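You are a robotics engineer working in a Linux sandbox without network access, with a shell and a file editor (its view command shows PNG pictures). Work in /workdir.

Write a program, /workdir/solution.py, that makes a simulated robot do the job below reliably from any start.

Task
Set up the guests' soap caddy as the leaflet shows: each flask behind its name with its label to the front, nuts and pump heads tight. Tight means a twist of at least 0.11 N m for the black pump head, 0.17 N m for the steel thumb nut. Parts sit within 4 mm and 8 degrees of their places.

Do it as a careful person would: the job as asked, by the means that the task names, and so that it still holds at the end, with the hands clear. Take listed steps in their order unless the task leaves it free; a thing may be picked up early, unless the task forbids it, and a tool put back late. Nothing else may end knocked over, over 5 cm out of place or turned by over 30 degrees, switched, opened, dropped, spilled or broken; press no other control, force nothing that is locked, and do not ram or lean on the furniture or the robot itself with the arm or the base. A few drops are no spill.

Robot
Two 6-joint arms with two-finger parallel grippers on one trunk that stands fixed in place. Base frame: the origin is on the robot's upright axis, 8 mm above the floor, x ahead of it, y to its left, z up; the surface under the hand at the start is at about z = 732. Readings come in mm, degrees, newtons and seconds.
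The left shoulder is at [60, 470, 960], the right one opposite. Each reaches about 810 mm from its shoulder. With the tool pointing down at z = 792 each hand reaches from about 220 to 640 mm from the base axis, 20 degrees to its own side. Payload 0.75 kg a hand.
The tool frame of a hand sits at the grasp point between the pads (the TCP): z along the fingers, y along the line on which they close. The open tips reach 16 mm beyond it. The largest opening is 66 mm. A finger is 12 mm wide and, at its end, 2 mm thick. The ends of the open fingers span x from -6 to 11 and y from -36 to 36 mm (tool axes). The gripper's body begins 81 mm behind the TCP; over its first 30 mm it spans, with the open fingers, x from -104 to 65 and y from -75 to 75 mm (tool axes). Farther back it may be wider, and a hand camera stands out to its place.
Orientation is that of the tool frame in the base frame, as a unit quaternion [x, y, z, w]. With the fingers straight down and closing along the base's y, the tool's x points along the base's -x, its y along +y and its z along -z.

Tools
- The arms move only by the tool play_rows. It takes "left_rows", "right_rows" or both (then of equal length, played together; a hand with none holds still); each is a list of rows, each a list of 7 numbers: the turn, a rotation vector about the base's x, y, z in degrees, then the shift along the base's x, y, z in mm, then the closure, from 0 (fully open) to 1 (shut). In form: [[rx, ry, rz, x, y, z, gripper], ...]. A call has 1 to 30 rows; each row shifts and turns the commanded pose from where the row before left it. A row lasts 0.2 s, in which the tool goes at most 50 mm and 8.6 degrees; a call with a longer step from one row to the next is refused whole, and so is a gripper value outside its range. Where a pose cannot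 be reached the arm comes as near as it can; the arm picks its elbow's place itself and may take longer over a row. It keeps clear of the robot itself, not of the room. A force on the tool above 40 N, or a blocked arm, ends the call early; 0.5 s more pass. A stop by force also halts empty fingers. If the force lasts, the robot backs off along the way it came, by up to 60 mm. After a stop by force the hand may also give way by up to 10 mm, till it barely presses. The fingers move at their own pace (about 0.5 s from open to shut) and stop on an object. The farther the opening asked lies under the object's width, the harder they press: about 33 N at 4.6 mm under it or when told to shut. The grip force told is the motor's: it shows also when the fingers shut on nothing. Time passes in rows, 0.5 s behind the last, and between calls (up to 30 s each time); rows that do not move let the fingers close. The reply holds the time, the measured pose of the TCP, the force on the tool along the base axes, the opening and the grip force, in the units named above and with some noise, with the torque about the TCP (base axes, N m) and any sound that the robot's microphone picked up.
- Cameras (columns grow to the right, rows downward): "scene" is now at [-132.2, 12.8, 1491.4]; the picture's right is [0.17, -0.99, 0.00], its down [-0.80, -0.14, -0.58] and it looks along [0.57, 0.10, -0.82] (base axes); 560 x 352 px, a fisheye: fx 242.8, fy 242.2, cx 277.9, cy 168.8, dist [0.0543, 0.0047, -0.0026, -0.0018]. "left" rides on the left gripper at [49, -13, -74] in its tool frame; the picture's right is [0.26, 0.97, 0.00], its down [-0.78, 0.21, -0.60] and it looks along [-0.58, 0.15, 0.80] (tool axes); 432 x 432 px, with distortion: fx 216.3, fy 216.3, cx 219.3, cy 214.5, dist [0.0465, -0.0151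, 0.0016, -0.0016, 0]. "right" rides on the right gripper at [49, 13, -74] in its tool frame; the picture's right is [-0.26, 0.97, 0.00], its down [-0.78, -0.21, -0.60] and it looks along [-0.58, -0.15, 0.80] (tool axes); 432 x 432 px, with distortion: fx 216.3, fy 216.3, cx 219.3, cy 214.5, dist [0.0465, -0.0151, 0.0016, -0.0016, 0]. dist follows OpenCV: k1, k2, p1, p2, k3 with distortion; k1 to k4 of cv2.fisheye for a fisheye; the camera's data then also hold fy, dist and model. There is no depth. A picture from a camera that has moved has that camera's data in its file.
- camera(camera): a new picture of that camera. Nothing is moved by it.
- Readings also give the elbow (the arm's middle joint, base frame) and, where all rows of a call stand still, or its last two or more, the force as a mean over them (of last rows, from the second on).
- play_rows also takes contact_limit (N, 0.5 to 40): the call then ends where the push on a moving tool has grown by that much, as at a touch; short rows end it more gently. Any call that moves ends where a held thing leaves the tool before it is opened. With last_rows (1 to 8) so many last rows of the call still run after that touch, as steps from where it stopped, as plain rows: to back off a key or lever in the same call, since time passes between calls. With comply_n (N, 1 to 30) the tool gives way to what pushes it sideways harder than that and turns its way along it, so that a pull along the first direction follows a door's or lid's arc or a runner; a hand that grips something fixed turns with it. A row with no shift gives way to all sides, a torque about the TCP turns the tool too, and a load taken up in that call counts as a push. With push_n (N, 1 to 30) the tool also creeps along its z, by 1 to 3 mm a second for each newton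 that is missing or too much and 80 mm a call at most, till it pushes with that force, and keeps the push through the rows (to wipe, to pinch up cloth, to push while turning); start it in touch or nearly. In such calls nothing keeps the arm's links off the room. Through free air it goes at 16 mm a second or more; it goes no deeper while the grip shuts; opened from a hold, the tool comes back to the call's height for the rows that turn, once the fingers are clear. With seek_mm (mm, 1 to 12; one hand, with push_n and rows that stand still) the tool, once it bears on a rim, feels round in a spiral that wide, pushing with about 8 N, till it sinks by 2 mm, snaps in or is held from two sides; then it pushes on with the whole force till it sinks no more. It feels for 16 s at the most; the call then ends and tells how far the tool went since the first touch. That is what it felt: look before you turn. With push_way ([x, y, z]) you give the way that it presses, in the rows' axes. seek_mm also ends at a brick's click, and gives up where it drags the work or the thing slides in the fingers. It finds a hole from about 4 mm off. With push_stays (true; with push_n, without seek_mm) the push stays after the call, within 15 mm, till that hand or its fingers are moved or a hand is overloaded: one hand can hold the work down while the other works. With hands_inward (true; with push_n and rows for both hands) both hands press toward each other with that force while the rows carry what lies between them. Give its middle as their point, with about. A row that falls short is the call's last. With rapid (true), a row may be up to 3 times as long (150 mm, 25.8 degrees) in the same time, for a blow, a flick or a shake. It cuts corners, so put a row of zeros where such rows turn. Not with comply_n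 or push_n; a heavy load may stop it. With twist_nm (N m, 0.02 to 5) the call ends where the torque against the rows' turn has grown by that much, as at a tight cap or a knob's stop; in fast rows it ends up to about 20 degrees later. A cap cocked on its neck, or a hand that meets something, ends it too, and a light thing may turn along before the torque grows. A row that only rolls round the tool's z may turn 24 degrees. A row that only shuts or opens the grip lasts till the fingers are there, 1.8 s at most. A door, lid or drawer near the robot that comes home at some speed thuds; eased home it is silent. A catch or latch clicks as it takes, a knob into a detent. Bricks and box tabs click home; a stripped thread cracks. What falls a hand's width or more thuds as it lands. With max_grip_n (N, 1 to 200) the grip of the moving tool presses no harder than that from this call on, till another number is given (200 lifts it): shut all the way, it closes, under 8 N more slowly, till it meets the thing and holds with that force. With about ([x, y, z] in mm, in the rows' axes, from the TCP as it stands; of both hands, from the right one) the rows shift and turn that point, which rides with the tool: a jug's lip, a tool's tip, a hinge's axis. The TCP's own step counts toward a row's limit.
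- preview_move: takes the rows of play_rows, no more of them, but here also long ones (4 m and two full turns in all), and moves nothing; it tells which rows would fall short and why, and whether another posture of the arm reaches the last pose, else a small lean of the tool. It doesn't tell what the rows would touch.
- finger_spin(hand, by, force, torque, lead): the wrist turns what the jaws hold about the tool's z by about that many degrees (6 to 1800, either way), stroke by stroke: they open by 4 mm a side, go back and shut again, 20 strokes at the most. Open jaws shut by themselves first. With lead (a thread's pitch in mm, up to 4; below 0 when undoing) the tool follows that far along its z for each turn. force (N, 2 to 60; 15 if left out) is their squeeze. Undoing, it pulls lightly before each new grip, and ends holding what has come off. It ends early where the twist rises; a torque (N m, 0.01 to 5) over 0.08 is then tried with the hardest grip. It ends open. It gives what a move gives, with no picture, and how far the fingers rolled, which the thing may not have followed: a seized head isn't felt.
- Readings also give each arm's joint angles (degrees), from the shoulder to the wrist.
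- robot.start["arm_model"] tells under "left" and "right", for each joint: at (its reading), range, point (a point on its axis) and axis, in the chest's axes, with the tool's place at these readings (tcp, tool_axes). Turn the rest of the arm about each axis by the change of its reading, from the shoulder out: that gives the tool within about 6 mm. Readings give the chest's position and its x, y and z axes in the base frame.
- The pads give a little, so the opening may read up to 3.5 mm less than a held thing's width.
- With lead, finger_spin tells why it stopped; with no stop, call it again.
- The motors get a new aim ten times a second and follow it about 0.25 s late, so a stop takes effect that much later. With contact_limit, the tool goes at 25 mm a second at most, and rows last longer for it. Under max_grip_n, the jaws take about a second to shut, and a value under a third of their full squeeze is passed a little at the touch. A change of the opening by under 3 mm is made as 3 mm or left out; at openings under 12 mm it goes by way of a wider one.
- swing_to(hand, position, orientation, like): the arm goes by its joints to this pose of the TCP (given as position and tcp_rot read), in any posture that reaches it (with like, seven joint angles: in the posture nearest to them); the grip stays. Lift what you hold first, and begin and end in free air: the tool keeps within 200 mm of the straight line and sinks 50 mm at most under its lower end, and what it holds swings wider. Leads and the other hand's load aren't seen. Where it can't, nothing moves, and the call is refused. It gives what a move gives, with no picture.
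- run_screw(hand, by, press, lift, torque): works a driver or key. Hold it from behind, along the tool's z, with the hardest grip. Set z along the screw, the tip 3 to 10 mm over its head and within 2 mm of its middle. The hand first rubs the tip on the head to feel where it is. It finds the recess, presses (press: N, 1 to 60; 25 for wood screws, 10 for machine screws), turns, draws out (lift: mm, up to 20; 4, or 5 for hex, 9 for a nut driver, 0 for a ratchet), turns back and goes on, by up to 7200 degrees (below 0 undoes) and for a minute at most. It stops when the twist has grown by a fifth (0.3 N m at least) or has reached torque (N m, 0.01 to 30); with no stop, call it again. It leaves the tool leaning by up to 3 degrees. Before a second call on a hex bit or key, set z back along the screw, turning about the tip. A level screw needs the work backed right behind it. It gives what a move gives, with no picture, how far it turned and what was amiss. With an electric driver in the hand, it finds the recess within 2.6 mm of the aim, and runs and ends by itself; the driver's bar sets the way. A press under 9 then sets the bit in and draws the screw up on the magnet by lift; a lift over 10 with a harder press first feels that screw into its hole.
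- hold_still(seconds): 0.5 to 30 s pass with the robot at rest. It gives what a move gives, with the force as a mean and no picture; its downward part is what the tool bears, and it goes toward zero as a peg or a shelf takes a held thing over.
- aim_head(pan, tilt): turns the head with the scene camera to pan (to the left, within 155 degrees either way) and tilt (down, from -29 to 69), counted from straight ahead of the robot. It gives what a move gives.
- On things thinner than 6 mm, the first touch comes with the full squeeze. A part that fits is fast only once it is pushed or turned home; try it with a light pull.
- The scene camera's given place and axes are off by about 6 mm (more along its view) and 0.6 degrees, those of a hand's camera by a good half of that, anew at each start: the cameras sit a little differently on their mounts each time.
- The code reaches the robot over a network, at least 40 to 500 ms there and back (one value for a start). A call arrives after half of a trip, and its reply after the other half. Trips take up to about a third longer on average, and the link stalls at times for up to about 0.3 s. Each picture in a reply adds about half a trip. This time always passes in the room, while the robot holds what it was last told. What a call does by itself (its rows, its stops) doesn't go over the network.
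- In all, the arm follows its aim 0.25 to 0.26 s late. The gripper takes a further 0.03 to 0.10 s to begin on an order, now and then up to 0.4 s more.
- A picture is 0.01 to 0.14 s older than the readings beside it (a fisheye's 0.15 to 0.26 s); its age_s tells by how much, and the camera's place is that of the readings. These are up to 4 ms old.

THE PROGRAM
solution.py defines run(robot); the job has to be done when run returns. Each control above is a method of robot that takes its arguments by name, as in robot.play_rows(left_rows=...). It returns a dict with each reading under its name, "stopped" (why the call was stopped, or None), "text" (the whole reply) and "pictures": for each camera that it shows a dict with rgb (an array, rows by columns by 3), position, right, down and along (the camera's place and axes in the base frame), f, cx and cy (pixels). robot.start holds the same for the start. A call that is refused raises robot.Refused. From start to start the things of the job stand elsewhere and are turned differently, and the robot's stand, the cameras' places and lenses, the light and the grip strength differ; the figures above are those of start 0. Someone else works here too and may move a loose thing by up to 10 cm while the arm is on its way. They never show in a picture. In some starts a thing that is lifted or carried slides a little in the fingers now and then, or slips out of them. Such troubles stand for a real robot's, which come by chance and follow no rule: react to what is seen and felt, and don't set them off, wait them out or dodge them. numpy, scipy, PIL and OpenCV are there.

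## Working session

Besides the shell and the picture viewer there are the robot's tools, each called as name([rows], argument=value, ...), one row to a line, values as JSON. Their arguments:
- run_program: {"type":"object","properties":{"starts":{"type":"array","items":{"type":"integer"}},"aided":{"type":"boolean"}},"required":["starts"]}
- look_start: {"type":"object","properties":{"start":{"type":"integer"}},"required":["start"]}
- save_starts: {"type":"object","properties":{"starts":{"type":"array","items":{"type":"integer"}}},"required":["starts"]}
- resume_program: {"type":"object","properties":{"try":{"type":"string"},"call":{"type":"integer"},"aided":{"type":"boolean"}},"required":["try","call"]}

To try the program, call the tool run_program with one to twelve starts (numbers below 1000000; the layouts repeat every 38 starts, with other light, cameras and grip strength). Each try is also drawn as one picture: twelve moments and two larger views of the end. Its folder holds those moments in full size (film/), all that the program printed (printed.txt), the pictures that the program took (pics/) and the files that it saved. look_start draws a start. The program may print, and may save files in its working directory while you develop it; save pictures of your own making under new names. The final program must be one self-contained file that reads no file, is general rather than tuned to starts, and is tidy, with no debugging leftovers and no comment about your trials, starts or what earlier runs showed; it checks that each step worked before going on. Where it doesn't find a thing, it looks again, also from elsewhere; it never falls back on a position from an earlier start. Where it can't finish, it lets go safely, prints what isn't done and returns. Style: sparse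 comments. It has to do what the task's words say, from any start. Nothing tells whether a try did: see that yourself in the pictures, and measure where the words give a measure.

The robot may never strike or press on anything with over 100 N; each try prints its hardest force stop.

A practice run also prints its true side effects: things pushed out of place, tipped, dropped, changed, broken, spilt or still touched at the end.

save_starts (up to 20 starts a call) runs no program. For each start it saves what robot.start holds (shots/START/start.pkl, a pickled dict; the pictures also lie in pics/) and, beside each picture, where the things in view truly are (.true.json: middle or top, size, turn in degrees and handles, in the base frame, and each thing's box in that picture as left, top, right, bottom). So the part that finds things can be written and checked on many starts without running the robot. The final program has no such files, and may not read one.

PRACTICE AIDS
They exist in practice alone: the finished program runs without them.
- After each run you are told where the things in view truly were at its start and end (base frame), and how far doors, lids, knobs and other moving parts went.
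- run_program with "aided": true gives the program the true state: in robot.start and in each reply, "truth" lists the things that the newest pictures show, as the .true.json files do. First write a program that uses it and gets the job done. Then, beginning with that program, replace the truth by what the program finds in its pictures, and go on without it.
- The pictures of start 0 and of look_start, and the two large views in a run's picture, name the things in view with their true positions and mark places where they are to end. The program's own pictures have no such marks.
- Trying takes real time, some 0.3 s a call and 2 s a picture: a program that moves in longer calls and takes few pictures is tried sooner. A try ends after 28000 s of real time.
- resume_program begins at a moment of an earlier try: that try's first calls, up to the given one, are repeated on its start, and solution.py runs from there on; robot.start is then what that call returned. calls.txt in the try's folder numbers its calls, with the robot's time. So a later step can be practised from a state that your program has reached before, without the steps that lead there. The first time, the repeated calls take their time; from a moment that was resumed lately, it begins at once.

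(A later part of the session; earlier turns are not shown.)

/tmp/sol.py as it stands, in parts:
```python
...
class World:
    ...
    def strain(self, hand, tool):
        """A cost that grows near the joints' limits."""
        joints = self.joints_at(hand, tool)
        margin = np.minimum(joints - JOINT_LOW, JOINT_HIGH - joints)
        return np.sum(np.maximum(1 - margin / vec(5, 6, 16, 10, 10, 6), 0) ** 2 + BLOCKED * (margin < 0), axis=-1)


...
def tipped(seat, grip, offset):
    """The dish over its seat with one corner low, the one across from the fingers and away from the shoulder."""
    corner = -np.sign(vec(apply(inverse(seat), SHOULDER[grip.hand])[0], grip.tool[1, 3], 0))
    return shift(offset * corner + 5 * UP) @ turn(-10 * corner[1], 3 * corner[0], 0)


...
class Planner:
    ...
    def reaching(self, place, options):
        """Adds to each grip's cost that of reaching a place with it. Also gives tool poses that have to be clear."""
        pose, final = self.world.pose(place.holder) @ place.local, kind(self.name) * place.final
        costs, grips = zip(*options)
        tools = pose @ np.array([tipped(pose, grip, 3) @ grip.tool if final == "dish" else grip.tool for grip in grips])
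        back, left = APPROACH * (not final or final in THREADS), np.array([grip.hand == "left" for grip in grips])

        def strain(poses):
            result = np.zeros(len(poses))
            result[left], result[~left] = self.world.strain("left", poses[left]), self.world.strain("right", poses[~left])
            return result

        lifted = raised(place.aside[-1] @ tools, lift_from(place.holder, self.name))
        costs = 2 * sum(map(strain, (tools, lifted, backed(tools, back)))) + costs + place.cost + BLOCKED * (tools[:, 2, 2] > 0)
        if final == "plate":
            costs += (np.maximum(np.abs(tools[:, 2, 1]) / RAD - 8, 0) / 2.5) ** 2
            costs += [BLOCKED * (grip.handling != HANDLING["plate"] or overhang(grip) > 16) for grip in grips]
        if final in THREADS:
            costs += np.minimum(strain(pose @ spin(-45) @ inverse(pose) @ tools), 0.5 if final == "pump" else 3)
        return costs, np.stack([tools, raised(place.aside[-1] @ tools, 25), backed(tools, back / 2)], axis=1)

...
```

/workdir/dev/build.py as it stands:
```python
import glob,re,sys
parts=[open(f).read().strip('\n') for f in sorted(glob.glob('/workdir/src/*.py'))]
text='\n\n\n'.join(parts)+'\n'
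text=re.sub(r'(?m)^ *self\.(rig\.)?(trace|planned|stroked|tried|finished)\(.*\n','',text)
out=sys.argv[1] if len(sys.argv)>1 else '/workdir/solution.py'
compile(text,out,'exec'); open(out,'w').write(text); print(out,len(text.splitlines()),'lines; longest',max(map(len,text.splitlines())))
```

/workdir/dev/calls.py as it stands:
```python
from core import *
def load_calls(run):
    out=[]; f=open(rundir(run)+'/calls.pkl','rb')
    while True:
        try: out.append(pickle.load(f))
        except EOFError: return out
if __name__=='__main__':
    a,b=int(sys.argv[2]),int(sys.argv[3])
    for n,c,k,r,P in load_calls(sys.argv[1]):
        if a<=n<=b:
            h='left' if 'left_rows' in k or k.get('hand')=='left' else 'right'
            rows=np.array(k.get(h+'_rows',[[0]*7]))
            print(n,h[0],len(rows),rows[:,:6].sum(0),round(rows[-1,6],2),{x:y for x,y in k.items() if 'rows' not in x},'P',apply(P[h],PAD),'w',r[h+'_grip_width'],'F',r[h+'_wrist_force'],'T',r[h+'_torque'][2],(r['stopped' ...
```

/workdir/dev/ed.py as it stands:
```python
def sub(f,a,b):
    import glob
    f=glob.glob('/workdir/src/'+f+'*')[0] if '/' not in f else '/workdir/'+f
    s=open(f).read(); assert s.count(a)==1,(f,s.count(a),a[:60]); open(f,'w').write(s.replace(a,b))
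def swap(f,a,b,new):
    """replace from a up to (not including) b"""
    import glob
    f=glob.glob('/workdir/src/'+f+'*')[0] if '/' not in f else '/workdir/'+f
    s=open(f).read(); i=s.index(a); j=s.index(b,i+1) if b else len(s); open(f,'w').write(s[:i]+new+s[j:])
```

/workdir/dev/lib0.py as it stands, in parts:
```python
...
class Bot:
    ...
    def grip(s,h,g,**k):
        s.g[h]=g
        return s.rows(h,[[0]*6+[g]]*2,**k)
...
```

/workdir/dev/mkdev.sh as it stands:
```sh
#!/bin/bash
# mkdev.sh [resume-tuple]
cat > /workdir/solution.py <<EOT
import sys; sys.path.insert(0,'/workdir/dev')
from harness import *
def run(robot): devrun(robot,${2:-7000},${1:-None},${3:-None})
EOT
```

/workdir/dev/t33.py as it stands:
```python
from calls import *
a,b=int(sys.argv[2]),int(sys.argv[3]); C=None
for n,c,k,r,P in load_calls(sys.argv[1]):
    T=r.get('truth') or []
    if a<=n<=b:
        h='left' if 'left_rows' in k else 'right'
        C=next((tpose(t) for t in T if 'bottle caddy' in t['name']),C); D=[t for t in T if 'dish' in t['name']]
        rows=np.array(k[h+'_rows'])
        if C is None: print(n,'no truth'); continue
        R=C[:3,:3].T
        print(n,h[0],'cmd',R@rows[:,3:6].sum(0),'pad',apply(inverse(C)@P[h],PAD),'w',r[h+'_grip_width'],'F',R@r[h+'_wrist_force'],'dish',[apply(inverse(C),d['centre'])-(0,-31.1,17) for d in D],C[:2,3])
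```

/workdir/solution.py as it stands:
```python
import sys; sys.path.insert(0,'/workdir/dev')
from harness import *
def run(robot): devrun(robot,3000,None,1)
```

run_program(starts=[448,442,437,418,412,414,392,428,402,486,475,456], aided=true)

```text
start 448: the program ran to its end; ended at 363 s after 172 calls; force stops 0; side effects: none; picture: runs/070_start448/film.png
truly, at the start (base frame, mm): black bottle caddy middle [511.0, -69.0, 809.0], turned -63.0 degrees; steel drip dish middle [394.0, 323.0, 743.0], turned -56.0 degrees; teal shampoo flask middle [648.0, 143.0, 807.0], turned -83.0 degrees; pink conditioner flask middle [630.0, 396.0, 807.0], turned 74.0 degrees; orange shower gel flask middle [504.0, 179.0, 807.0], turned -90.0 degrees; silver lock plate middle [355.0, -118.0, 753.0], turned -92.0 degrees; steel thumb nut middle [341.0, -282.0, 744.0], turned -50.0 degrees; steel thumb nut middle [480.0, -386.0, 744.0], turned -158.0 degrees; black pump head middle [583.0, -291.0, 825.0], turned -64.0 degrees; black pump head middle [610.0, -347.0, 825.0], turned -64.0 degrees; black pump head middle [637.0, -403.0, 825.0], turned -64.0 degrees; grey plate rest middle [355.0, -118.0, 743.0], turned -92.0 degrees
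truly, at the end (base frame, mm): black bottle caddy middle [514.0, -66.0, 809.0], turned -64.0 degrees; steel drip dish middle [486.0, -81.0, 753.0], turned -64.0 degrees; teal shampoo flask middle [648.0, 143.0, 807.0], turned -83.0 degrees; pink conditioner flask middle [630.0, 396.0, 807.0], turned 74.0 degrees; orange shower gel flask middle [504.0, 179.0, 807.0], turned -90.0 degrees; silver lock plate middle [355.0, -118.0, 753.0], turned -92.0 degrees; steel thumb nut middle [341.0, -282.0, 744.0], turned -50.0 degrees; steel thumb nut middle [480.0, -386.0, 744.0], turned -158.0 degrees; black pump head middle [583.0, -291.0, 825.0], turned -64.0 degrees; black pump head middle [610.0, -347.0, 825.0], turned -64.0 degrees; black pump head middle [637.0, -403.0, 825.0], turned -64.0 degrees
32 !! [76] stopped in row 7 (right hand): the held thing left the tool; the commanded pose is
32 drip dish: the dish did not come along
pecks 2 moves 3 cpu 65 di

start 442: the program ran to its end; ended at 245 s after 121 calls; force stops 0; side effects: none; picture: runs/070_start442/film.png
truly, at the start (base frame, mm): black bottle caddy middle [432.0, -138.0, 821.0], turned -124.0 degrees; steel drip dish middle [411.0, 243.0, 755.0], turned -94.0 degrees; teal shampoo flask middle [564.0, 108.0, 819.0], turned -76.0 degrees; pink conditioner flask middle [470.0, 379.0, 819.0], turned -112.0 degrees; orange shower gel flask middle [475.0, 125.0, 819.0], turned -140.0 degrees; silver lock plate middle [290.0, -15.0, 765.0], turned -89.0 degrees; steel thumb nut middle [275.0, -233.0, 755.0], turned -125.0 degrees; steel thumb nut middle [350.0, -303.0, 755.0], turned -72.0 degrees; black pump head middle [434.0, -371.0, 837.0], turned -91.0 degrees; black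 pump head middle [432.0, -433.0, 837.0], turned -91.0 degrees; black pump head middle [431.0, -495.0, 837.0], turned -91.0 degrees; grey plate rest middle [290.0, -15.0, 755.0], turned -89.0 degrees; grey drying stand middle [439.0, -433.0, 805.0], turned -91.0 degrees
truly, at the end (base frame, mm): black bottle caddy middle [432.0, -138.0, 821.0], turned -124.0 degrees; steel drip dish middle [406.0, -121.0, 765.0], turned -124.0 degrees; teal shampoo flask middle [564.0, 108.0, 819.0], turned -76.0 degrees; pink conditioner flask middle [470.0, 379.0, 819.0], turned -112.0 degrees; orange shower gel flask middle [475.0, 125.0, 819.0], turned -140.0 degrees; silver lock plate middle [290.0, -15.0, 765.0], turned -89.0 degrees; steel thumb nut middle [275.0, -233.0, 755.0], turned -125.0 degrees; steel thumb nut middle [350.0, -303.0, 755.0], turned -72.0 degrees; black pump head middle [434.0, -371.0, 837.0], turned -91.0 degrees; black pump head middle [432.0, -433.0, 837.0], turned -91.0 degrees; black pump head middle [431.0, -495.0, 837.0], turned -91.0 degrees; grey drying stand middle [439.0, -433.0, 805.0], turned -91.0 degrees

pecks 2 moves 2 cpu 59 di

start 437: the program ran to its end; ended at 310 s after 127 calls; force stops 0; side effects: none; picture: runs/070_start437/film.png
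truly, at the start (base frame, mm): black bottle caddy middle [486.0, -56.0, 803.0], turned -108.0 degrees; steel drip dish middle [386.0, 318.0, 737.0], turned 47.0 degrees; teal shampoo flask middle [500.0, 287.0, 801.0], turned -143.0 degrees; pink conditioner flask middle [621.0, 280.0, 801.0], turned -104.0 degrees; orange shower gel flask middle [618.0, 118.0, 801.0], turned 41.0 degrees; silver lock plate middle [322.0, -14.0, 747.0], turned -101.0 degrees; steel thumb nut middle [338.0, -211.0, 738.0], turned -129.0 degrees; steel thumb nut middle [301.0, -349.0, 738.0], turned -67.0 degrees; black pump head middle [423.0, -268.0, 819.0], turned -102.0 degrees; black pump head middle [410.0, -329.0, 819.0], turned -102.0 degrees; black pump head middle [397.0, -389.0, 819.0], turned -102.0 degrees; grey plate rest middle [322.0, -14.0, 737.0], turned -101.0 degrees; grey drying stand middle [417.0, -330.0, 787.0], turned -102.0 degrees
truly, at the end (base frame, mm): black bottle caddy middle [486.0, -56.0, 803.0], turned -108.0 degrees; steel drip dish middle [456.0, -46.0, 747.0], turned -108.0 degrees; teal shampoo flask middle [500.0, 287.0, 801.0], turned -143.0 degrees; pink conditioner flask middle [621.0, 280.0, 801.0], turned -104.0 degrees; orange shower gel flask middle [618.0, 118.0, 801.0], turned 41.0 degrees; silver lock plate middle [322.0, -14.0, 747.0], turned -101.0 degrees; steel thumb nut middle [338.0, -211.0, 738.0], turned -129.0 degrees; steel thumb nut middle [301.0, -349.0, 738.0], turned -67.0 degrees; black pump head middle [423.0, -268.0, 819.0], turned -102.0 degrees; black pump head middle [410.0, -329.0, 819.0], turned -102.0 degrees; black pump head middle [397.0, -389.0, 819.0], turned -102.0 degrees; grey drying stand middle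 [417.0, -330.0, 787.0], turned -102.0 degrees

pecks 2 moves 2 cpu 61 di

start 418: the program ran to its end; ended at 280 s after 130 calls; force stops 0; side effects: none; picture: runs/070_start418/film.png
truly, at the start (base frame, mm): black bottle caddy middle [485.0, -100.0, 817.0], turned 71.0 degrees; steel drip dish middle [321.0, 293.0, 751.0], turned 140.0 degrees; teal shampoo flask middle [435.0, 211.0, 815.0], turned 75.0 degrees; pink conditioner flask middle [462.0, 297.0, 815.0], turned 15.0 degrees; orange shower gel flask middle [436.0, 84.0, 815.0], turned -94.0 degrees; silver lock plate middle [305.0, -84.0, 761.0], turned -116.0 degrees; black pump head middle [443.0, -347.0, 833.0], turned -114.0 degrees; black pump head middle [418.0, -404.0, 833.0], turned -114.0 degrees; black pump head middle [393.0, -460.0, 833.0], turned -114.0 degrees; grey plate rest middle [305.0, -84.0, 751.0], turned -116.0 degrees; grey drying stand middle [424.0, -407.0, 801.0], turned -114.0 degrees; soap caddy leaflet middle [685.0, 272.0, 876.0], turned -100.0 degrees
truly, at the end (base frame, mm): black bottle caddy middle [485.0, -100.0, 817.0], turned 71.0 degrees; steel drip dish middle [513.0, -110.0, 761.0], turned -109.0 degrees; teal shampoo flask middle [435.0, 211.0, 815.0], turned 75.0 degrees; pink conditioner flask middle [462.0, 297.0, 815.0], turned 15.0 degrees; orange shower gel flask middle [436.0, 84.0, 815.0], turned -94.0 degrees; silver lock plate middle [305.0, -84.0, 761.0], turned -116.0 degrees; steel thumb nut middle [253.0, -288.0, 751.0], turned -121.0 degrees; steel thumb nut middle [276.0, -368.0, 751.0], turned -95.0 degrees; black pump head middle [443.0, -347.0, 833.0], turned -114.0 degrees; black pump head middle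 [418.0, -404.0, 833.0], turned -114.0 degrees; black pump head middle [393.0, -460.0, 833.0], turned -114.0 degrees; grey drying stand middle [424.0, -407.0, 801.0], turned -114.0 degrees

pecks 2 moves 2 cpu 58 di

start 412: the program ran to its end; ended at 206 s after 94 calls; force stops 0; side effects: none; picture: runs/070_start412/film.png
truly, at the start (base frame, mm): black bottle caddy middle [416.0, 41.0, 803.0], turned -99.0 degrees; steel drip dish middle [259.0, 345.0, 737.0], turned -127.0 degrees; teal shampoo flask middle [318.0, 212.0, 801.0], turned 147.0 degrees; pink conditioner flask middle [470.0, 405.0, 801.0], turned -17.0 degrees; orange shower gel flask middle [534.0, 231.0, 801.0], turned -46.0 degrees; silver lock plate middle [244.0, 31.0, 747.0], turned -69.0 degrees; steel thumb nut middle [377.0, -166.0, 738.0], turned 29.0 degrees; steel thumb nut middle [262.0, -237.0, 738.0], turned -79.0 degrees; black pump head middle [536.0, -168.0, 819.0], turned -86.0 degrees; black pump head middle [540.0, -230.0, 819.0], turned -86.0 degrees; black pump head middle [529.0, -316.0, 743.0], turned -88.0 degrees; grey plate rest middle [244.0, 31.0, 737.0], turned -69.0 degrees; grey drying stand middle [547.0, -230.0, 787.0], turned -86.0 degrees
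truly, at the end (base frame, mm): black bottle caddy middle [417.0, 41.0, 803.0], turned -99.0 degrees; steel drip dish middle [385.0, 47.0, 747.0], turned 81.0 degrees; teal shampoo flask middle [318.0, 212.0, 801.0], turned 147.0 degrees; pink conditioner flask middle [470.0, 405.0, 801.0], turned -17.0 degrees; orange shower gel flask middle [534.0, 231.0, 801.0], turned -46.0 degrees; silver lock plate middle [244.0, 31.0, 747.0], turned -69.0 degrees; steel thumb nut middle [377.0, -166.0, 738.0], turned 29.0 degrees; steel thumb nut middle [262.0, -237.0, 738.0], turned -79.0 degrees; black pump head middle [536.0, -168.0, 819.0], turned -86.0 degrees; black pump head middle [540.0, -230.0, 819.0], turned -86.0 degrees; black pump head middle [529.0, -316.0, 743.0], turned -88.0 degrees

pecks 1 moves 1 cpu 68 di

start 414: the program ran to its end; ended at 196 s after 94 calls; force stops 0; side effects: none; picture: runs/070_start414/film.png
truly, at the start (base frame, mm): black bottle caddy middle [417.0, 27.0, 807.0], turned -89.0 degrees; steel drip dish middle [554.0, 308.0, 741.0], turned 65.0 degrees; teal shampoo flask middle [431.0, 327.0, 805.0], turned -109.0 degrees; pink conditioner flask middle [524.0, 449.0, 805.0], turned -116.0 degrees; orange shower gel flask middle [331.0, 259.0, 805.0], turned 41.0 degrees; silver lock plate middle [239.0, 15.0, 751.0], turned -93.0 degrees; steel thumb nut middle [443.0, -138.0, 741.0], turned -40.0 degrees; steel thumb nut middle [348.0, -292.0, 741.0], turned -5.0 degrees; black pump head middle [426.0, -209.0, 823.0], turned -86.0 degrees; black pump head middle [430.0, -271.0, 823.0], turned -86.0 degrees; black pump head middle [435.0, -333.0, 823.0], turned -86.0 degrees; grey drying stand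 middle [437.0, -271.0, 791.0], turned -86.0 degrees; grey plate rest middle [239.0, 15.0, 741.0], turned -93.0 degrees
truly, at the end (base frame, mm): black bottle caddy middle [418.0, 26.0, 807.0], turned -88.0 degrees; steel drip dish middle [389.0, 24.0, 751.0], turned -88.0 degrees; teal shampoo flask middle [431.0, 327.0, 805.0], turned -109.0 degrees; pink conditioner flask middle [524.0, 449.0, 805.0], turned -116.0 degrees; orange shower gel flask middle [331.0, 259.0, 805.0], turned 41.0 degrees; silver lock plate middle [239.0, 15.0, 751.0], turned -93.0 degrees; steel thumb nut middle [443.0, -138.0, 741.0], turned -40.0 degrees; steel thumb nut middle [348.0, -292.0, 741.0], turned -5.0 degrees; black pump head middle [426.0, -209.0, 823.0], turned -86.0 degrees; black pump head middle [430.0, -271.0, 823.0], turned -86.0 degrees; black pump head middle [435.0, -333.0, 823.0], turned -86.0 degrees; grey drying stand middle [437.0, -271.0, 791.0], turned -86.0 degrees

pecks 1 moves 1 cpu 57 di

start 392: the program ran to its end; ended at 234 s after 92 calls; force stops 0; side effects: none; picture: runs/070_start392/film.png
truly, at the start (base frame, mm): black bottle caddy middle [481.0, -55.0, 814.0], turned -87.0 degrees; steel drip dish middle [353.0, 164.0, 748.0], turned 14.0 degrees; teal shampoo flask middle [443.0, 256.0, 812.0], turned -71.0 degrees; pink conditioner flask middle [419.0, 353.0, 812.0], turned 83.0 degrees; orange shower gel flask middle [490.0, 171.0, 812.0], turned -85.0 degrees; silver lock plate middle [296.0, -131.0, 758.0], turned -70.0 degrees; steel thumb nut middle [459.0, -258.0, 749.0], turned -80.0 degrees; steel thumb nut middle [398.0, -349.0, 749.0], turned -68.0 degrees; black pump head middle [548.0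, -266.0, 830.0], turned -92.0 degrees; black pump head middle [546.0, -328.0, 830.0], turned -92.0 degrees; black pump head middle [545.0, -390.0, 830.0], turned -92.0 degrees; grey plate rest middle [296.0, -131.0, 748.0], turned -70.0 degrees; grey drying stand middle [554.0, -328.0, 798.0], turned -92.0 degrees
truly, at the end (base frame, mm): black bottle caddy middle [483.0, -57.0, 814.0], turned -86.0 degrees; steel drip dish middle [454.0, -61.0, 758.0], turned -86.0 degrees; teal shampoo flask middle [443.0, 256.0, 812.0], turned -71.0 degrees; pink conditioner flask middle [419.0, 353.0, 812.0], turned 83.0 degrees; orange shower gel flask middle [490.0, 171.0, 812.0], turned -85.0 degrees; silver lock plate middle [296.0, -131.0, 758.0], turned -70.0 degrees; steel thumb nut middle [459.0, -258.0, 749.0], turned -80.0 degrees; steel thumb nut middle [398.0, -349.0, 749.0], turned -68.0 degrees; black pump head middle [548.0, -266.0, 830.0], turned -92.0 degrees; black pump head middle [546.0, -328.0, 830.0], turned -92.0 degrees; black pump head middle [545.0, -390.0, 830.0], turned -92.0 degrees; grey drying stand middle [554.0, -328.0, 798.0], turned -92.0 degrees; grey plate rest middle [296.0, -131.0, 748.0], turned -70.0 degrees

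pecks 1 moves 1 cpu 58 di

start 428: the program ran to its end; ended at 211 s after 100 calls; force stops 0; side effects: none; picture: runs/070_start428/film.png
truly, at the start (base frame, mm): black bottle caddy middle [418.0, 50.0, 820.0], turned -105.0 degrees; steel drip dish middle [578.0, 331.0, 754.0], turned -98.0 degrees; teal shampoo flask middle [372.0, 405.0, 818.0], turned -122.0 degrees; pink conditioner flask middle [519.0, 516.0, 818.0], turned 127.0 degrees; orange shower gel flask middle [566.0, 141.0, 818.0], turned 69.0 degrees; silver lock plate middle [252.0, 69.0, 764.0], turned -103.0 degrees; steel thumb nut middle [347.0, -139.0, 755.0], turned -110.0 degrees; steel thumb nut middle [335.0, -267.0, 755.0], turned -71.0 degrees; black pump head middle [487.0, -174.0, 836.0], turned -104.0 degrees; black pump head middle [472.0, -235.0, 836.0], turned -104.0 degrees; black pump head middle [457.0, -295.0, 836.0], turned -104.0 degrees; grey drying stand middle [479.0, -236.0, 804.0], turned -104.0 degrees; grey plate rest middle [252.0, 69.0, 754.0], turned -103.0 degrees; notebook middle [731.0, -314.0, 754.0], turned -11.0 degrees
truly, at the end (base frame, mm): black bottle caddy middle [419.0, 49.0, 820.0], turned -105.0 degrees; steel drip dish middle [390.0, 55.0, 764.0], turned 75.0 degrees; teal shampoo flask middle [372.0, 405.0, 818.0], turned -122.0 degrees; pink conditioner flask middle [519.0, 516.0, 818.0], turned 127.0 degrees; orange shower gel flask middle [566.0, 141.0, 818.0], turned 69.0 degrees; silver lock plate middle [252.0, 69.0, 764.0], turned -103.0 degrees; steel thumb nut middle [347.0, -139.0, 755.0], turned -110.0 degrees; steel thumb nut middle [335.0, -267.0, 755.0], turned -71.0 degrees; black pump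 head middle [487.0, -174.0, 836.0], turned -104.0 degrees; black pump head middle [472.0, -235.0, 836.0], turned -104.0 degrees; black pump head middle [457.0, -295.0, 836.0], turned -104.0 degrees; grey drying stand middle [479.0, -236.0, 804.0], turned -104.0 degrees

pecks 1 moves 1 cpu 58 di

start 402: the program ran to its end; ended at 210 s after 93 calls; force stops 0; side effects: none; picture: runs/070_start402/film.png
truly, at the start (base frame, mm): black bottle caddy middle [474.0, 100.0, 817.0], turned -92.0 degrees; steel drip dish middle [318.0, 257.0, 751.0], turned 154.0 degrees; teal shampoo flask middle [526.0, 356.0, 815.0], turned -67.0 degrees; pink conditioner flask middle [456.0, 461.0, 815.0], turned -114.0 degrees; orange shower gel flask middle [588.0, 166.0, 815.0], turned -92.0 degrees; silver lock plate middle [346.0, 45.0, 761.0], turned -99.0 degrees; steel thumb nut middle [272.0, -88.0, 752.0], turned -20.0 degrees; steel thumb nut middle [331.0, -147.0, 752.0], turned 110.0 degrees; black pump head middle [497.0, -149.0, 833.0], turned -95.0 degrees; black pump head middle [491.0, -211.0, 833.0], turned -95.0 degrees; black pump head middle [486.0, -273.0, 833.0], turned -95.0 degrees; grey plate rest middle [346.0, 45.0, 751.0], turned -99.0 degrees; grey drying stand middle [498.0, -212.0, 801.0], turned -95.0 degrees; soap caddy leaflet middle [759.0, 253.0, 877.0], turned -82.0 degrees
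truly, at the end (base frame, mm): black bottle caddy middle [474.0, 99.0, 817.0], turned -92.0 degrees; steel drip dish middle [444.0, 99.0, 761.0], turned -92.0 degrees; teal shampoo flask middle [526.0, 356.0, 815.0], turned -67.0 degrees; pink conditioner flask middle [456.0, 461.0, 815.0], turned -114.0 degrees; orange shower gel flask middle [588.0, 166.0, 815.0], turned -92.0 degrees; silver lock plate middle [346.0, 45.0, 761.0], turned -99.0 degrees; steel thumb nut middle [272.0, -88.0, 752.0], turned -20.0 degrees; steel thumb nut middle [331.0, -147.0, 752.0], turned 110.0 degrees; black pump head middle [497.0, -149.0, 833.0], turned -95.0 degrees; black pump head middle [491.0, -211.0, 833.0], turned -95.0 degrees; black pump head middle [486.0, -273.0, 833.0], turned -95.0 degrees; grey drying stand middle [498.0, -212.0, 801.0], turned -95.0 degrees

pecks 1 moves 1 cpu 57 di

start 486: the program ran to its end; ended at 258 s after 127 calls; force stops 0; side effects: none; picture: runs/070_start486/film.png
truly, at the start (base frame, mm): black bottle caddy middle [511.0, -69.0, 808.0], turned -63.0 degrees; steel drip dish middle [394.0, 323.0, 742.0], turned -56.0 degrees; teal shampoo flask middle [648.0, 143.0, 806.0], turned -83.0 degrees; pink conditioner flask middle [630.0, 396.0, 806.0], turned 74.0 degrees; orange shower gel flask middle [504.0, 179.0, 806.0], turned -90.0 degrees; silver lock plate middle [355.0, -118.0, 752.0], turned -92.0 degrees; steel thumb nut middle [341.0, -282.0, 743.0], turned -50.0 degrees; steel thumb nut middle [480.0, -386.0, 743.0], turned -158.0 degrees; black pump head middle [583.0, -291.0, 824.0], turned -64.0 degrees; black pump head middle [610.0, -347.0, 824.0], turned -64.0 degrees; black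 pump head middle [637.0, -402.0, 824.0], turned -64.0 degrees; red rubber buffer middle [362.0, 955.0, 745.0], turned -91.0 degrees; red rubber buffer middle [432.0, 954.0, 745.0], turned -91.0 degrees; grey plate rest middle [355.0, -118.0, 742.0], turned -92.0 degrees; brass pressure block middle [433.0, 1024.0, 758.0], turned -91.0 degrees; wooden bearing block middle [363.0, 1025.0, 745.0], turned -91.0 degrees
truly, at the end (base frame, mm): black bottle caddy middle [512.0, -68.0, 808.0], turned -63.0 degrees; steel drip dish middle [485.0, -81.0, 752.0], turned -63.0 degrees; teal shampoo flask middle [648.0, 143.0, 806.0], turned -83.0 degrees; pink conditioner flask middle [630.0, 396.0, 806.0], turned 74.0 degrees; orange shower gel flask middle [504.0, 179.0, 806.0], turned -90.0 degrees; silver lock plate middle [355.0, -118.0, 752.0], turned -92.0 degrees; steel thumb nut middle [341.0, -282.0, 743.0], turned -50.0 degrees; steel thumb nut middle [480.0, -386.0, 743.0], turned -158.0 degrees; black pump head middle [583.0, -291.0, 824.0], turned -64.0 degrees; black pump head middle [610.0, -347.0, 824.0], turned -64.0 degrees; black pump head middle [637.0, -402.0, 824.0], turned -64.0 degrees

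pecks 2 moves 2 cpu 60 di

start 475: the program ran to its end; ended at 408 s after 179 calls; force stops 0; side effects: none; picture: runs/070_start475/film.png
truly, at the start (base frame, mm): black bottle caddy middle [486.0, -56.0, 815.0], turned -108.0 degrees; steel drip dish middle [386.0, 318.0, 749.0], turned 47.0 degrees; teal shampoo flask middle [500.0, 287.0, 813.0], turned -143.0 degrees; pink conditioner flask middle [621.0, 280.0, 813.0], turned -104.0 degrees; orange shower gel flask middle [618.0, 118.0, 813.0], turned 41.0 degrees; silver lock plate middle [322.0, -14.0, 759.0], turned -101.0 degrees; steel thumb nut middle [338.0, -211.0, 749.0], turned -129.0 degrees; steel thumb nut middle [301.0, -349.0, 749.0], turned -67.0 degrees; black pump head middle [423.0, -268.0, 831.0], turned -102.0 degrees; black pump head middle [410.0, -329.0, 831.0], turned -102.0 degrees; black pump head middle [397.0, -389.0, 831.0], turned -102.0 degrees; grey drying stand middle [417.0, -330.0, 799.0], turned -102.0 degrees; grey plate rest middle [322.0, -14.0, 749.0], turned -101.0 degrees
truly, at the end (base frame, mm): black bottle caddy middle [487.0, -57.0, 815.0], turned -109.0 degrees; steel drip dish middle [457.0, -48.0, 759.0], turned -109.0 degrees; teal shampoo flask middle [500.0, 287.0, 813.0], turned -143.0 degrees; pink conditioner flask middle [621.0, 280.0, 813.0], turned -104.0 degrees; orange shower gel flask middle [618.0, 118.0, 813.0], turned 41.0 degrees; silver lock plate middle [322.0, -14.0, 759.0], turned -101.0 degrees; steel thumb nut middle [338.0, -211.0, 749.0], turned -129.0 degrees; steel thumb nut middle [301.0, -349.0, 749.0], turned -67.0 degrees; black pump head middle [423.0, -268.0, 831.0], turned -102.0 degrees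; black pump head middle [410.0, -329.0, 831.0], turned -102.0 degrees; black pump head middle [397.0, -389.0, 831.0], turned -102.0 degrees; grey drying stand middle [417.0, -330.0, 799.0], turned -102.0 degrees
32 drip dish: the dish does not sit right
109 drip dish: the grip missed the dish
pecks 1 moves 2 cpu 73 di

start 456: the program ran to its end; ended at 260 s after 128 calls; force stops 0; side effects: none; picture: runs/070_start456/film.png
truly, at the start (base frame, mm): black bottle caddy middle [545.0, -6.0, 811.0], turned 71.0 degrees; steel drip dish middle [381.0, 387.0, 745.0], turned 140.0 degrees; teal shampoo flask middle [495.0, 306.0, 809.0], turned 75.0 degrees; pink conditioner flask middle [522.0, 392.0, 809.0], turned 15.0 degrees; orange shower gel flask middle [496.0, 178.0, 809.0], turned -94.0 degrees; silver lock plate middle [365.0, 10.0, 755.0], turned -116.0 degrees; steel thumb nut middle [313.0, -194.0, 746.0], turned -121.0 degrees; steel thumb nut middle [336.0, -274.0, 746.0], turned -95.0 degrees; black pump head middle [503.0, -253.0, 827.0], turned -114.0 degrees; black pump head middle [478.0, -309.0, 827.0], turned -114.0 degrees; black pump head middle [453.0, -366.0, 827.0], turned -114.0 degrees; grey plate rest middle [365.0, 10.0, 745.0], turned -116.0 degrees; grey drying stand middle [484.0, -312.0, 795.0], turned -114.0 degrees
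truly, at the end (base frame, mm): black bottle caddy middle [545.0, -6.0, 811.0], turned 71.0 degrees; steel drip dish middle [573.0, -17.0, 755.0], turned 71.0 degrees; teal shampoo flask middle [495.0, 306.0, 809.0], turned 75.0 degrees; pink conditioner flask middle [522.0, 392.0, 809.0], turned 15.0 degrees; orange shower gel flask middle [496.0, 178.0, 809.0], turned -94.0 degrees; silver lock plate middle [365.0, 10.0, 755.0], turned -116.0 degrees; steel thumb nut middle [313.0, -194.0, 746.0], turned -121.0 degrees; steel thumb nut middle [336.0, -274.0, 746.0], turned -95.0 degrees; black pump head middle [503.0, -253.0, 827.0], turned -114.0 degrees; black pump head middle [478.0, -309.0, 827.0], turned -114.0 degrees; black pump head middle [453.0, -366.0, 827.0], turned -114.0 degrees; grey drying stand middle [484.0, -312.0, 795.0], turned -114.0 degrees

pecks 2 moves 2 cpu 57 di
```

```bash
cd /workdir/dev; grep -E "^==|lowered|down dish|left dish \[|choose dish|Setback" ../runs/070_start475/log.txt | sed -E 's/ +/ /g' | cut -c1-200;  timeout 100 python3 t33.py 070_start475 64 72 | cut -c1-150; timeout 100 python3 t33.py 070_start475 116 123 | cut -c1-150; timeout 100 python3 calls.py 070_start448 70 77 | cut -c1-170; grep -h "choose dish caddy" ../runs/070*/log.txt | cut -c22-150
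```

```text
 choose dish table [0.4, 0.39] True [397.6 318. 736.2] e[-0.3 11.6 0. -5.8]
== [32] dish left lean -20 w1.5 to caddy cost 7.5 [ 0. -31.1 10. ] 0 True
 [64] lowered dish [12.7 1.7 0.2 -6.6 4.2 5.7] [-6.6, 5.5, 8.3] 1.9
 [65] down dish [10.6 3. -0.3 -1.1 3.2 6.6] [-11.8, 13.4, 0.6] 1.9
 [66] down dish [10.6 3.1 0.2 -0. 1.9 4.9] [6.0, -3.4, -4.4] 1.9
 [67] down dish [11. 3.2 0.5 0.2 1.8 9.2] [14.3, -9.1, -4.1] 1.9
 choose dish caddy [0.11, 0.23, 0.25, 0.19, 0.14, 0.01, -0.02, 0.04, 0.04, 0.05, -0.01, 0.05, 0.02, -0.01, 0.03, 0.25, 0.25] True [461.4 -45.4 751.3] e[-0.3 3.4 2.6 -2.7]
 [83] left dish [-8.3 -0.1 0.1 -0.6 -6.3 2.2]
Setback at the drip dish: the dish does not sit right
 choose dish caddy [0.11, 0.2, 0.26, 0.23, 0.22, -0.02, 0.02, 0.06, 0.12, 0.08, -0.0, -0.01, 0.04, 0.03, 0.04, 0.25, 0.28] True [468.3 -50.5 751.9] e[-0.3 10.3 -2.5 -2.1]
 [119] left dish [ 8.5 0.1 -0.2 1.3 1.2 2.9]
== [119] dish right lean 20 w1.5 to caddy cost 0.9 [ 0. -31.1 10. ] 0 True
Setback at the drip dish: the grip missed the dish
 choose dish caddy [0.27, 0.03, 0.04, 0.14, -0.01, 0.12, 0.15, 0.22, 0.27, 0.23, 0.12, 0.17, -0.05, 0.15, -0.05, 0.28, 0.27] True [466. -49.4 749. ] e[-0.1 9. -1.4 -3. ]
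 [173] left dish [ 0.2 0.3 -0.1 1.1 -1.6 0.2]
64 l cmd [-0.3  0.3 -2.6] pad [-42.7  -2.6  33.1] w 1.9 F [-3.2 -8.   8.3] dish [array([-5.9,  3.9,  6. ])] [486. -56.]
65 l cmd [10.8 -1.5 10.6] pad [-36.6  -3.5  34.3] w 1.9 F [ -8.8 -15.5   0.6] dish [array([0.9, 3.9, 7. ])] [486. -56.]
66 l cmd [ 8.6  1.9 28.3] pad [-35.6  -5.1  32.7] w 1.9 F [ 1.3  6.8 -4.4] dish [array([1.6, 2. , 6. ])] [486. -56.]
67 l cmd [ 5.3 -3.3  2.9] pad [-35.4  -5.5  37.1] w 1.9 F [ 3.9 16.5 -4.1] dish [array([ 1.6,  2. , 10. ])] [486. -56.]
68 l cmd [0. 0. 0.] pad [-25.3  -8.8  45.2] w 18.0 F [-3.9 -4.7 -3. ] dish [array([0.6, 1.7, 2. ])] [486. -57.]
69 l cmd [-11.1   6.9  -4.4] pad [-31.3  -4.9  46.2] w 17.7 F [ 1.  -2.8 -1.6] dish [array([0.6, 1.7, 2. ])] [486. -57.]
70 l cmd [0. 0. 0.] pad [-31.3  -4.9  46.2] w 17.7 F [ 3.1  2.7 -0.6] dish [array([0.6, 1.7, 2. ])] [486. -57.]
71 l cmd [-20.9 -10.4  59.8] pad [-52.8  -9.  100.4] w 18.0 F [ 4.8 11.4 -1.3] dish [array([0.6, 1.7, 2. ])] [486. -57.]
72 l cmd [-313.2 -354.8  212.5] pad [-371.1 -359.7  343.2] w 18.0 F [0.3 4.4 2. ] dish [array([0.6, 1.7, 2. ])] [486. -57.]
117 l cmd [0. 0. 0.] pad [ -20.9 -106.6   92.5] w 65.7 F [-3.8 -4.4  2.5] dish [array([0.6, 1.7, 2. ])] [486. -57.]
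118 l cmd [-58.8  31.3   4.4] pad [-75.6 -74.9 101.6] w 65.7 F [-0.  -1.5  1.6] dish [array([0.6, 1.7, 2. ])] [486. -57.]
120 l cmd [-292.3 -285.6  240.2] pad [-369.  -358.9  347. ] w 65.7 F [1.1 4.2 2.4] dish [array([0.6, 1.7, 2. ])] [486. -57.]
121 r cmd [0. 0. 0.] pad [404.5 -94.8 343.7] w 18.0 F [-1.3  1.7 -2. ] dish [array([0.6, 1.7, 2. ])] [486. -57.]
122 r cmd [-388.8   47.3 -272.4] pad [ 20.5 -46.3  69.7] w 18.0 F [ 7.  -2.8  1.7] dish [array([0.6, 1.7, 2. ])] [486. -57.]
70 r 4 [ 2.5 -1.   0.3 -0.7  6.4 27.7] 0.73 {} P [311.4 122.6 767.2] w 17.6 F [3.5, 8.9, -3.6] T -0.05 
72 r 4 [ -2.3   0.7  -0.7   8.3   0.7 -43.3] 0.73 {} P [320.4 128.9 749.2] w 17.6 F [-3.5, -11.1, 3.1] T 0.06 
73 r 3 [ 0.5 -0.2  0.4 -2.9  2.8  0.9] 0.73 {} P [320.4 129.9 749.4] w 17.6 F [-1.9, -8.1, 3.3] T -0.1 
74 r 3 [-0.5  0.3  0.2 -1.4 -1.1 -1.2] 0.73 {} P [318.3 129.7 749.2] w 17.6 F [-3.1, -10.3, 2.2] T 0.04 
75 r 3 [0. 0. 0. 0. 0. 0.] 1.0 {} P [318.2 129.9 749.3] w 2.1 F [-2.8, -11.2, 2.7] T -0.02 
76 r 9 [ 2.6 -0.9 -0.2  2.7  6.5 59.2] 1.0 {} P [319.6 132.1 777.4] w 0.0 F [-0.8, -7.7, -0.5] T 0.04 stopped in row 7 (right hand): the held thing left
77 l 3 [ 0.1  0.1  0.   1.7 -0.5 -0.8] 0.73 {} P [ 266.3  411.  1086.3] w 17.1 F [-0.2, 0.9, 1.3] T -0.03 
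[0.2, 0.11, 0.07, 0.12, 0.12, 0.08, 0.09, 0.17, 0.19, 0.18, 0.09, 0.13, 0.13, 0.19, 0.19, 0.2, 0.19] True [454.  -60.2 748.2]  e[
[0.27, 0.02, 0.02, -0.02, -0.02, 0.16, 0.21, 0.26, 0.28, 0.19, 0.16, 0.22, 0.24, 0.18, 0.18, 0.28, 0.27] True [448.7  90.1 754.1]
[0.36, 0.16, 0.16, 0.28, 0.26, 0.21, 0.24, 0.35, 0.32, 0.2, 0.18, 0.24, 0.24, 0.21, 0.2, 0.36, 0.36] True [383.2  45.1 741.3]  e[
[0.3, 0.15, 0.17, 0.12, 0.12, 0.21, 0.2, 0.3, 0.28, 0.17, 0.16, 0.12, 0.16, 0.1, 0.11, 0.3, 0.3] True [393.7  20.4 740.8]  e[-0.9
[0.26, 0.2, 0.21, 0.18, 0.18, 0.09, 0.12, 0.16, 0.22, 0.16, 0.14, 0.14, -0.09, 0.17, -0.04, 0.27, 0.26] True [ 508.9 -110.9  751.
[0.28, 0.02, 0.02, -0.01, 0.13, 0.09, 0.12, 0.17, 0.25, 0.14, 0.06, 0.08, 0.07, 0.07, 0.15, 0.28, 0.26] True [391.4  50.4 755.1] 
[0.28, 0.05, 0.04, 0.15, 0.15, 0.1, 0.21, 0.24, 0.25, 0.16, 0.13, 0.17, 0.05, 0.14, 0.05, 0.28, 0.28] True [457.3 -49.  739.4]  e
[0.28, 0.07, 0.12, 0.14, 0.1, 0.18, 0.19, 0.26, 0.27, 0.16, 0.16, 0.06, 0.14, 0.12, 0.02, 0.27, 0.31] True [ 402.6 -117.9  756.1]
[-0.07] False
[0.28, 0.22, 0.24, 0.11, 0.1, 0.15, 0.21, 0.26, 0.21, 0.21, 0.15, 0.01, 0.15, 0.19, 0.2, 0.29, 0.28] True [487.5 -77.9 745.6]  e[
[0.3, 0.24, 0.26, 0.16, 0.2, 0.23, 0.32, 0.3, 0.3, 0.28, 0.17, 0.21, 0.21, 0.22, 0.26, 0.35, 0.32] True [573.8 -18.2 749.1]  e[ 0
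[0.11, 0.23, 0.25, 0.19, 0.14, 0.01, -0.02, 0.04, 0.04, 0.05, -0.01, 0.05, 0.02, -0.01, 0.03, 0.25, 0.25] True [461.4 -45.4 751.3
[0.11, 0.2, 0.26, 0.23, 0.22, -0.02, 0.02, 0.06, 0.12, 0.08, -0.0, -0.01, 0.04, 0.03, 0.04, 0.25, 0.28] True [468.3 -50.5 751.9] 
[0.27, 0.03, 0.04, 0.14, -0.01, 0.12, 0.15, 0.22, 0.27, 0.23, 0.12, 0.17, -0.05, 0.15, -0.05, 0.28, 0.27] True [466.  -49.4 749. 
[0.28, 0.21, 0.2, 0.09, 0.08, 0.14, 0.2, 0.25, 0.25, 0.23, 0.17, -0.08, 0.22, 0.24, 0.24, 0.28, 0.26] True [485.2 -77.4 743.5]  e
```

```bash
cd /workdir/dev; python3 - <<'E'
from ed import *
sub('47','''        if final == "plate":
''','''        if final == "dish":
            costs += strain(pose @ np.array([tipped(pose, grip, 9) @ grip.tool for grip in grips])).clip(0, 4)
        if final == "plate":
''')
E
python3 build.py /tmp/sol.py; ./mkdev.sh; rm -rf ../src_070; cp -r ../src ../src_070; df -h /workdir | tail -1
```

```text
/tmp/sol.py 2274 lines; longest 137
/dev/vda        252G   24G   58G  30% /
```

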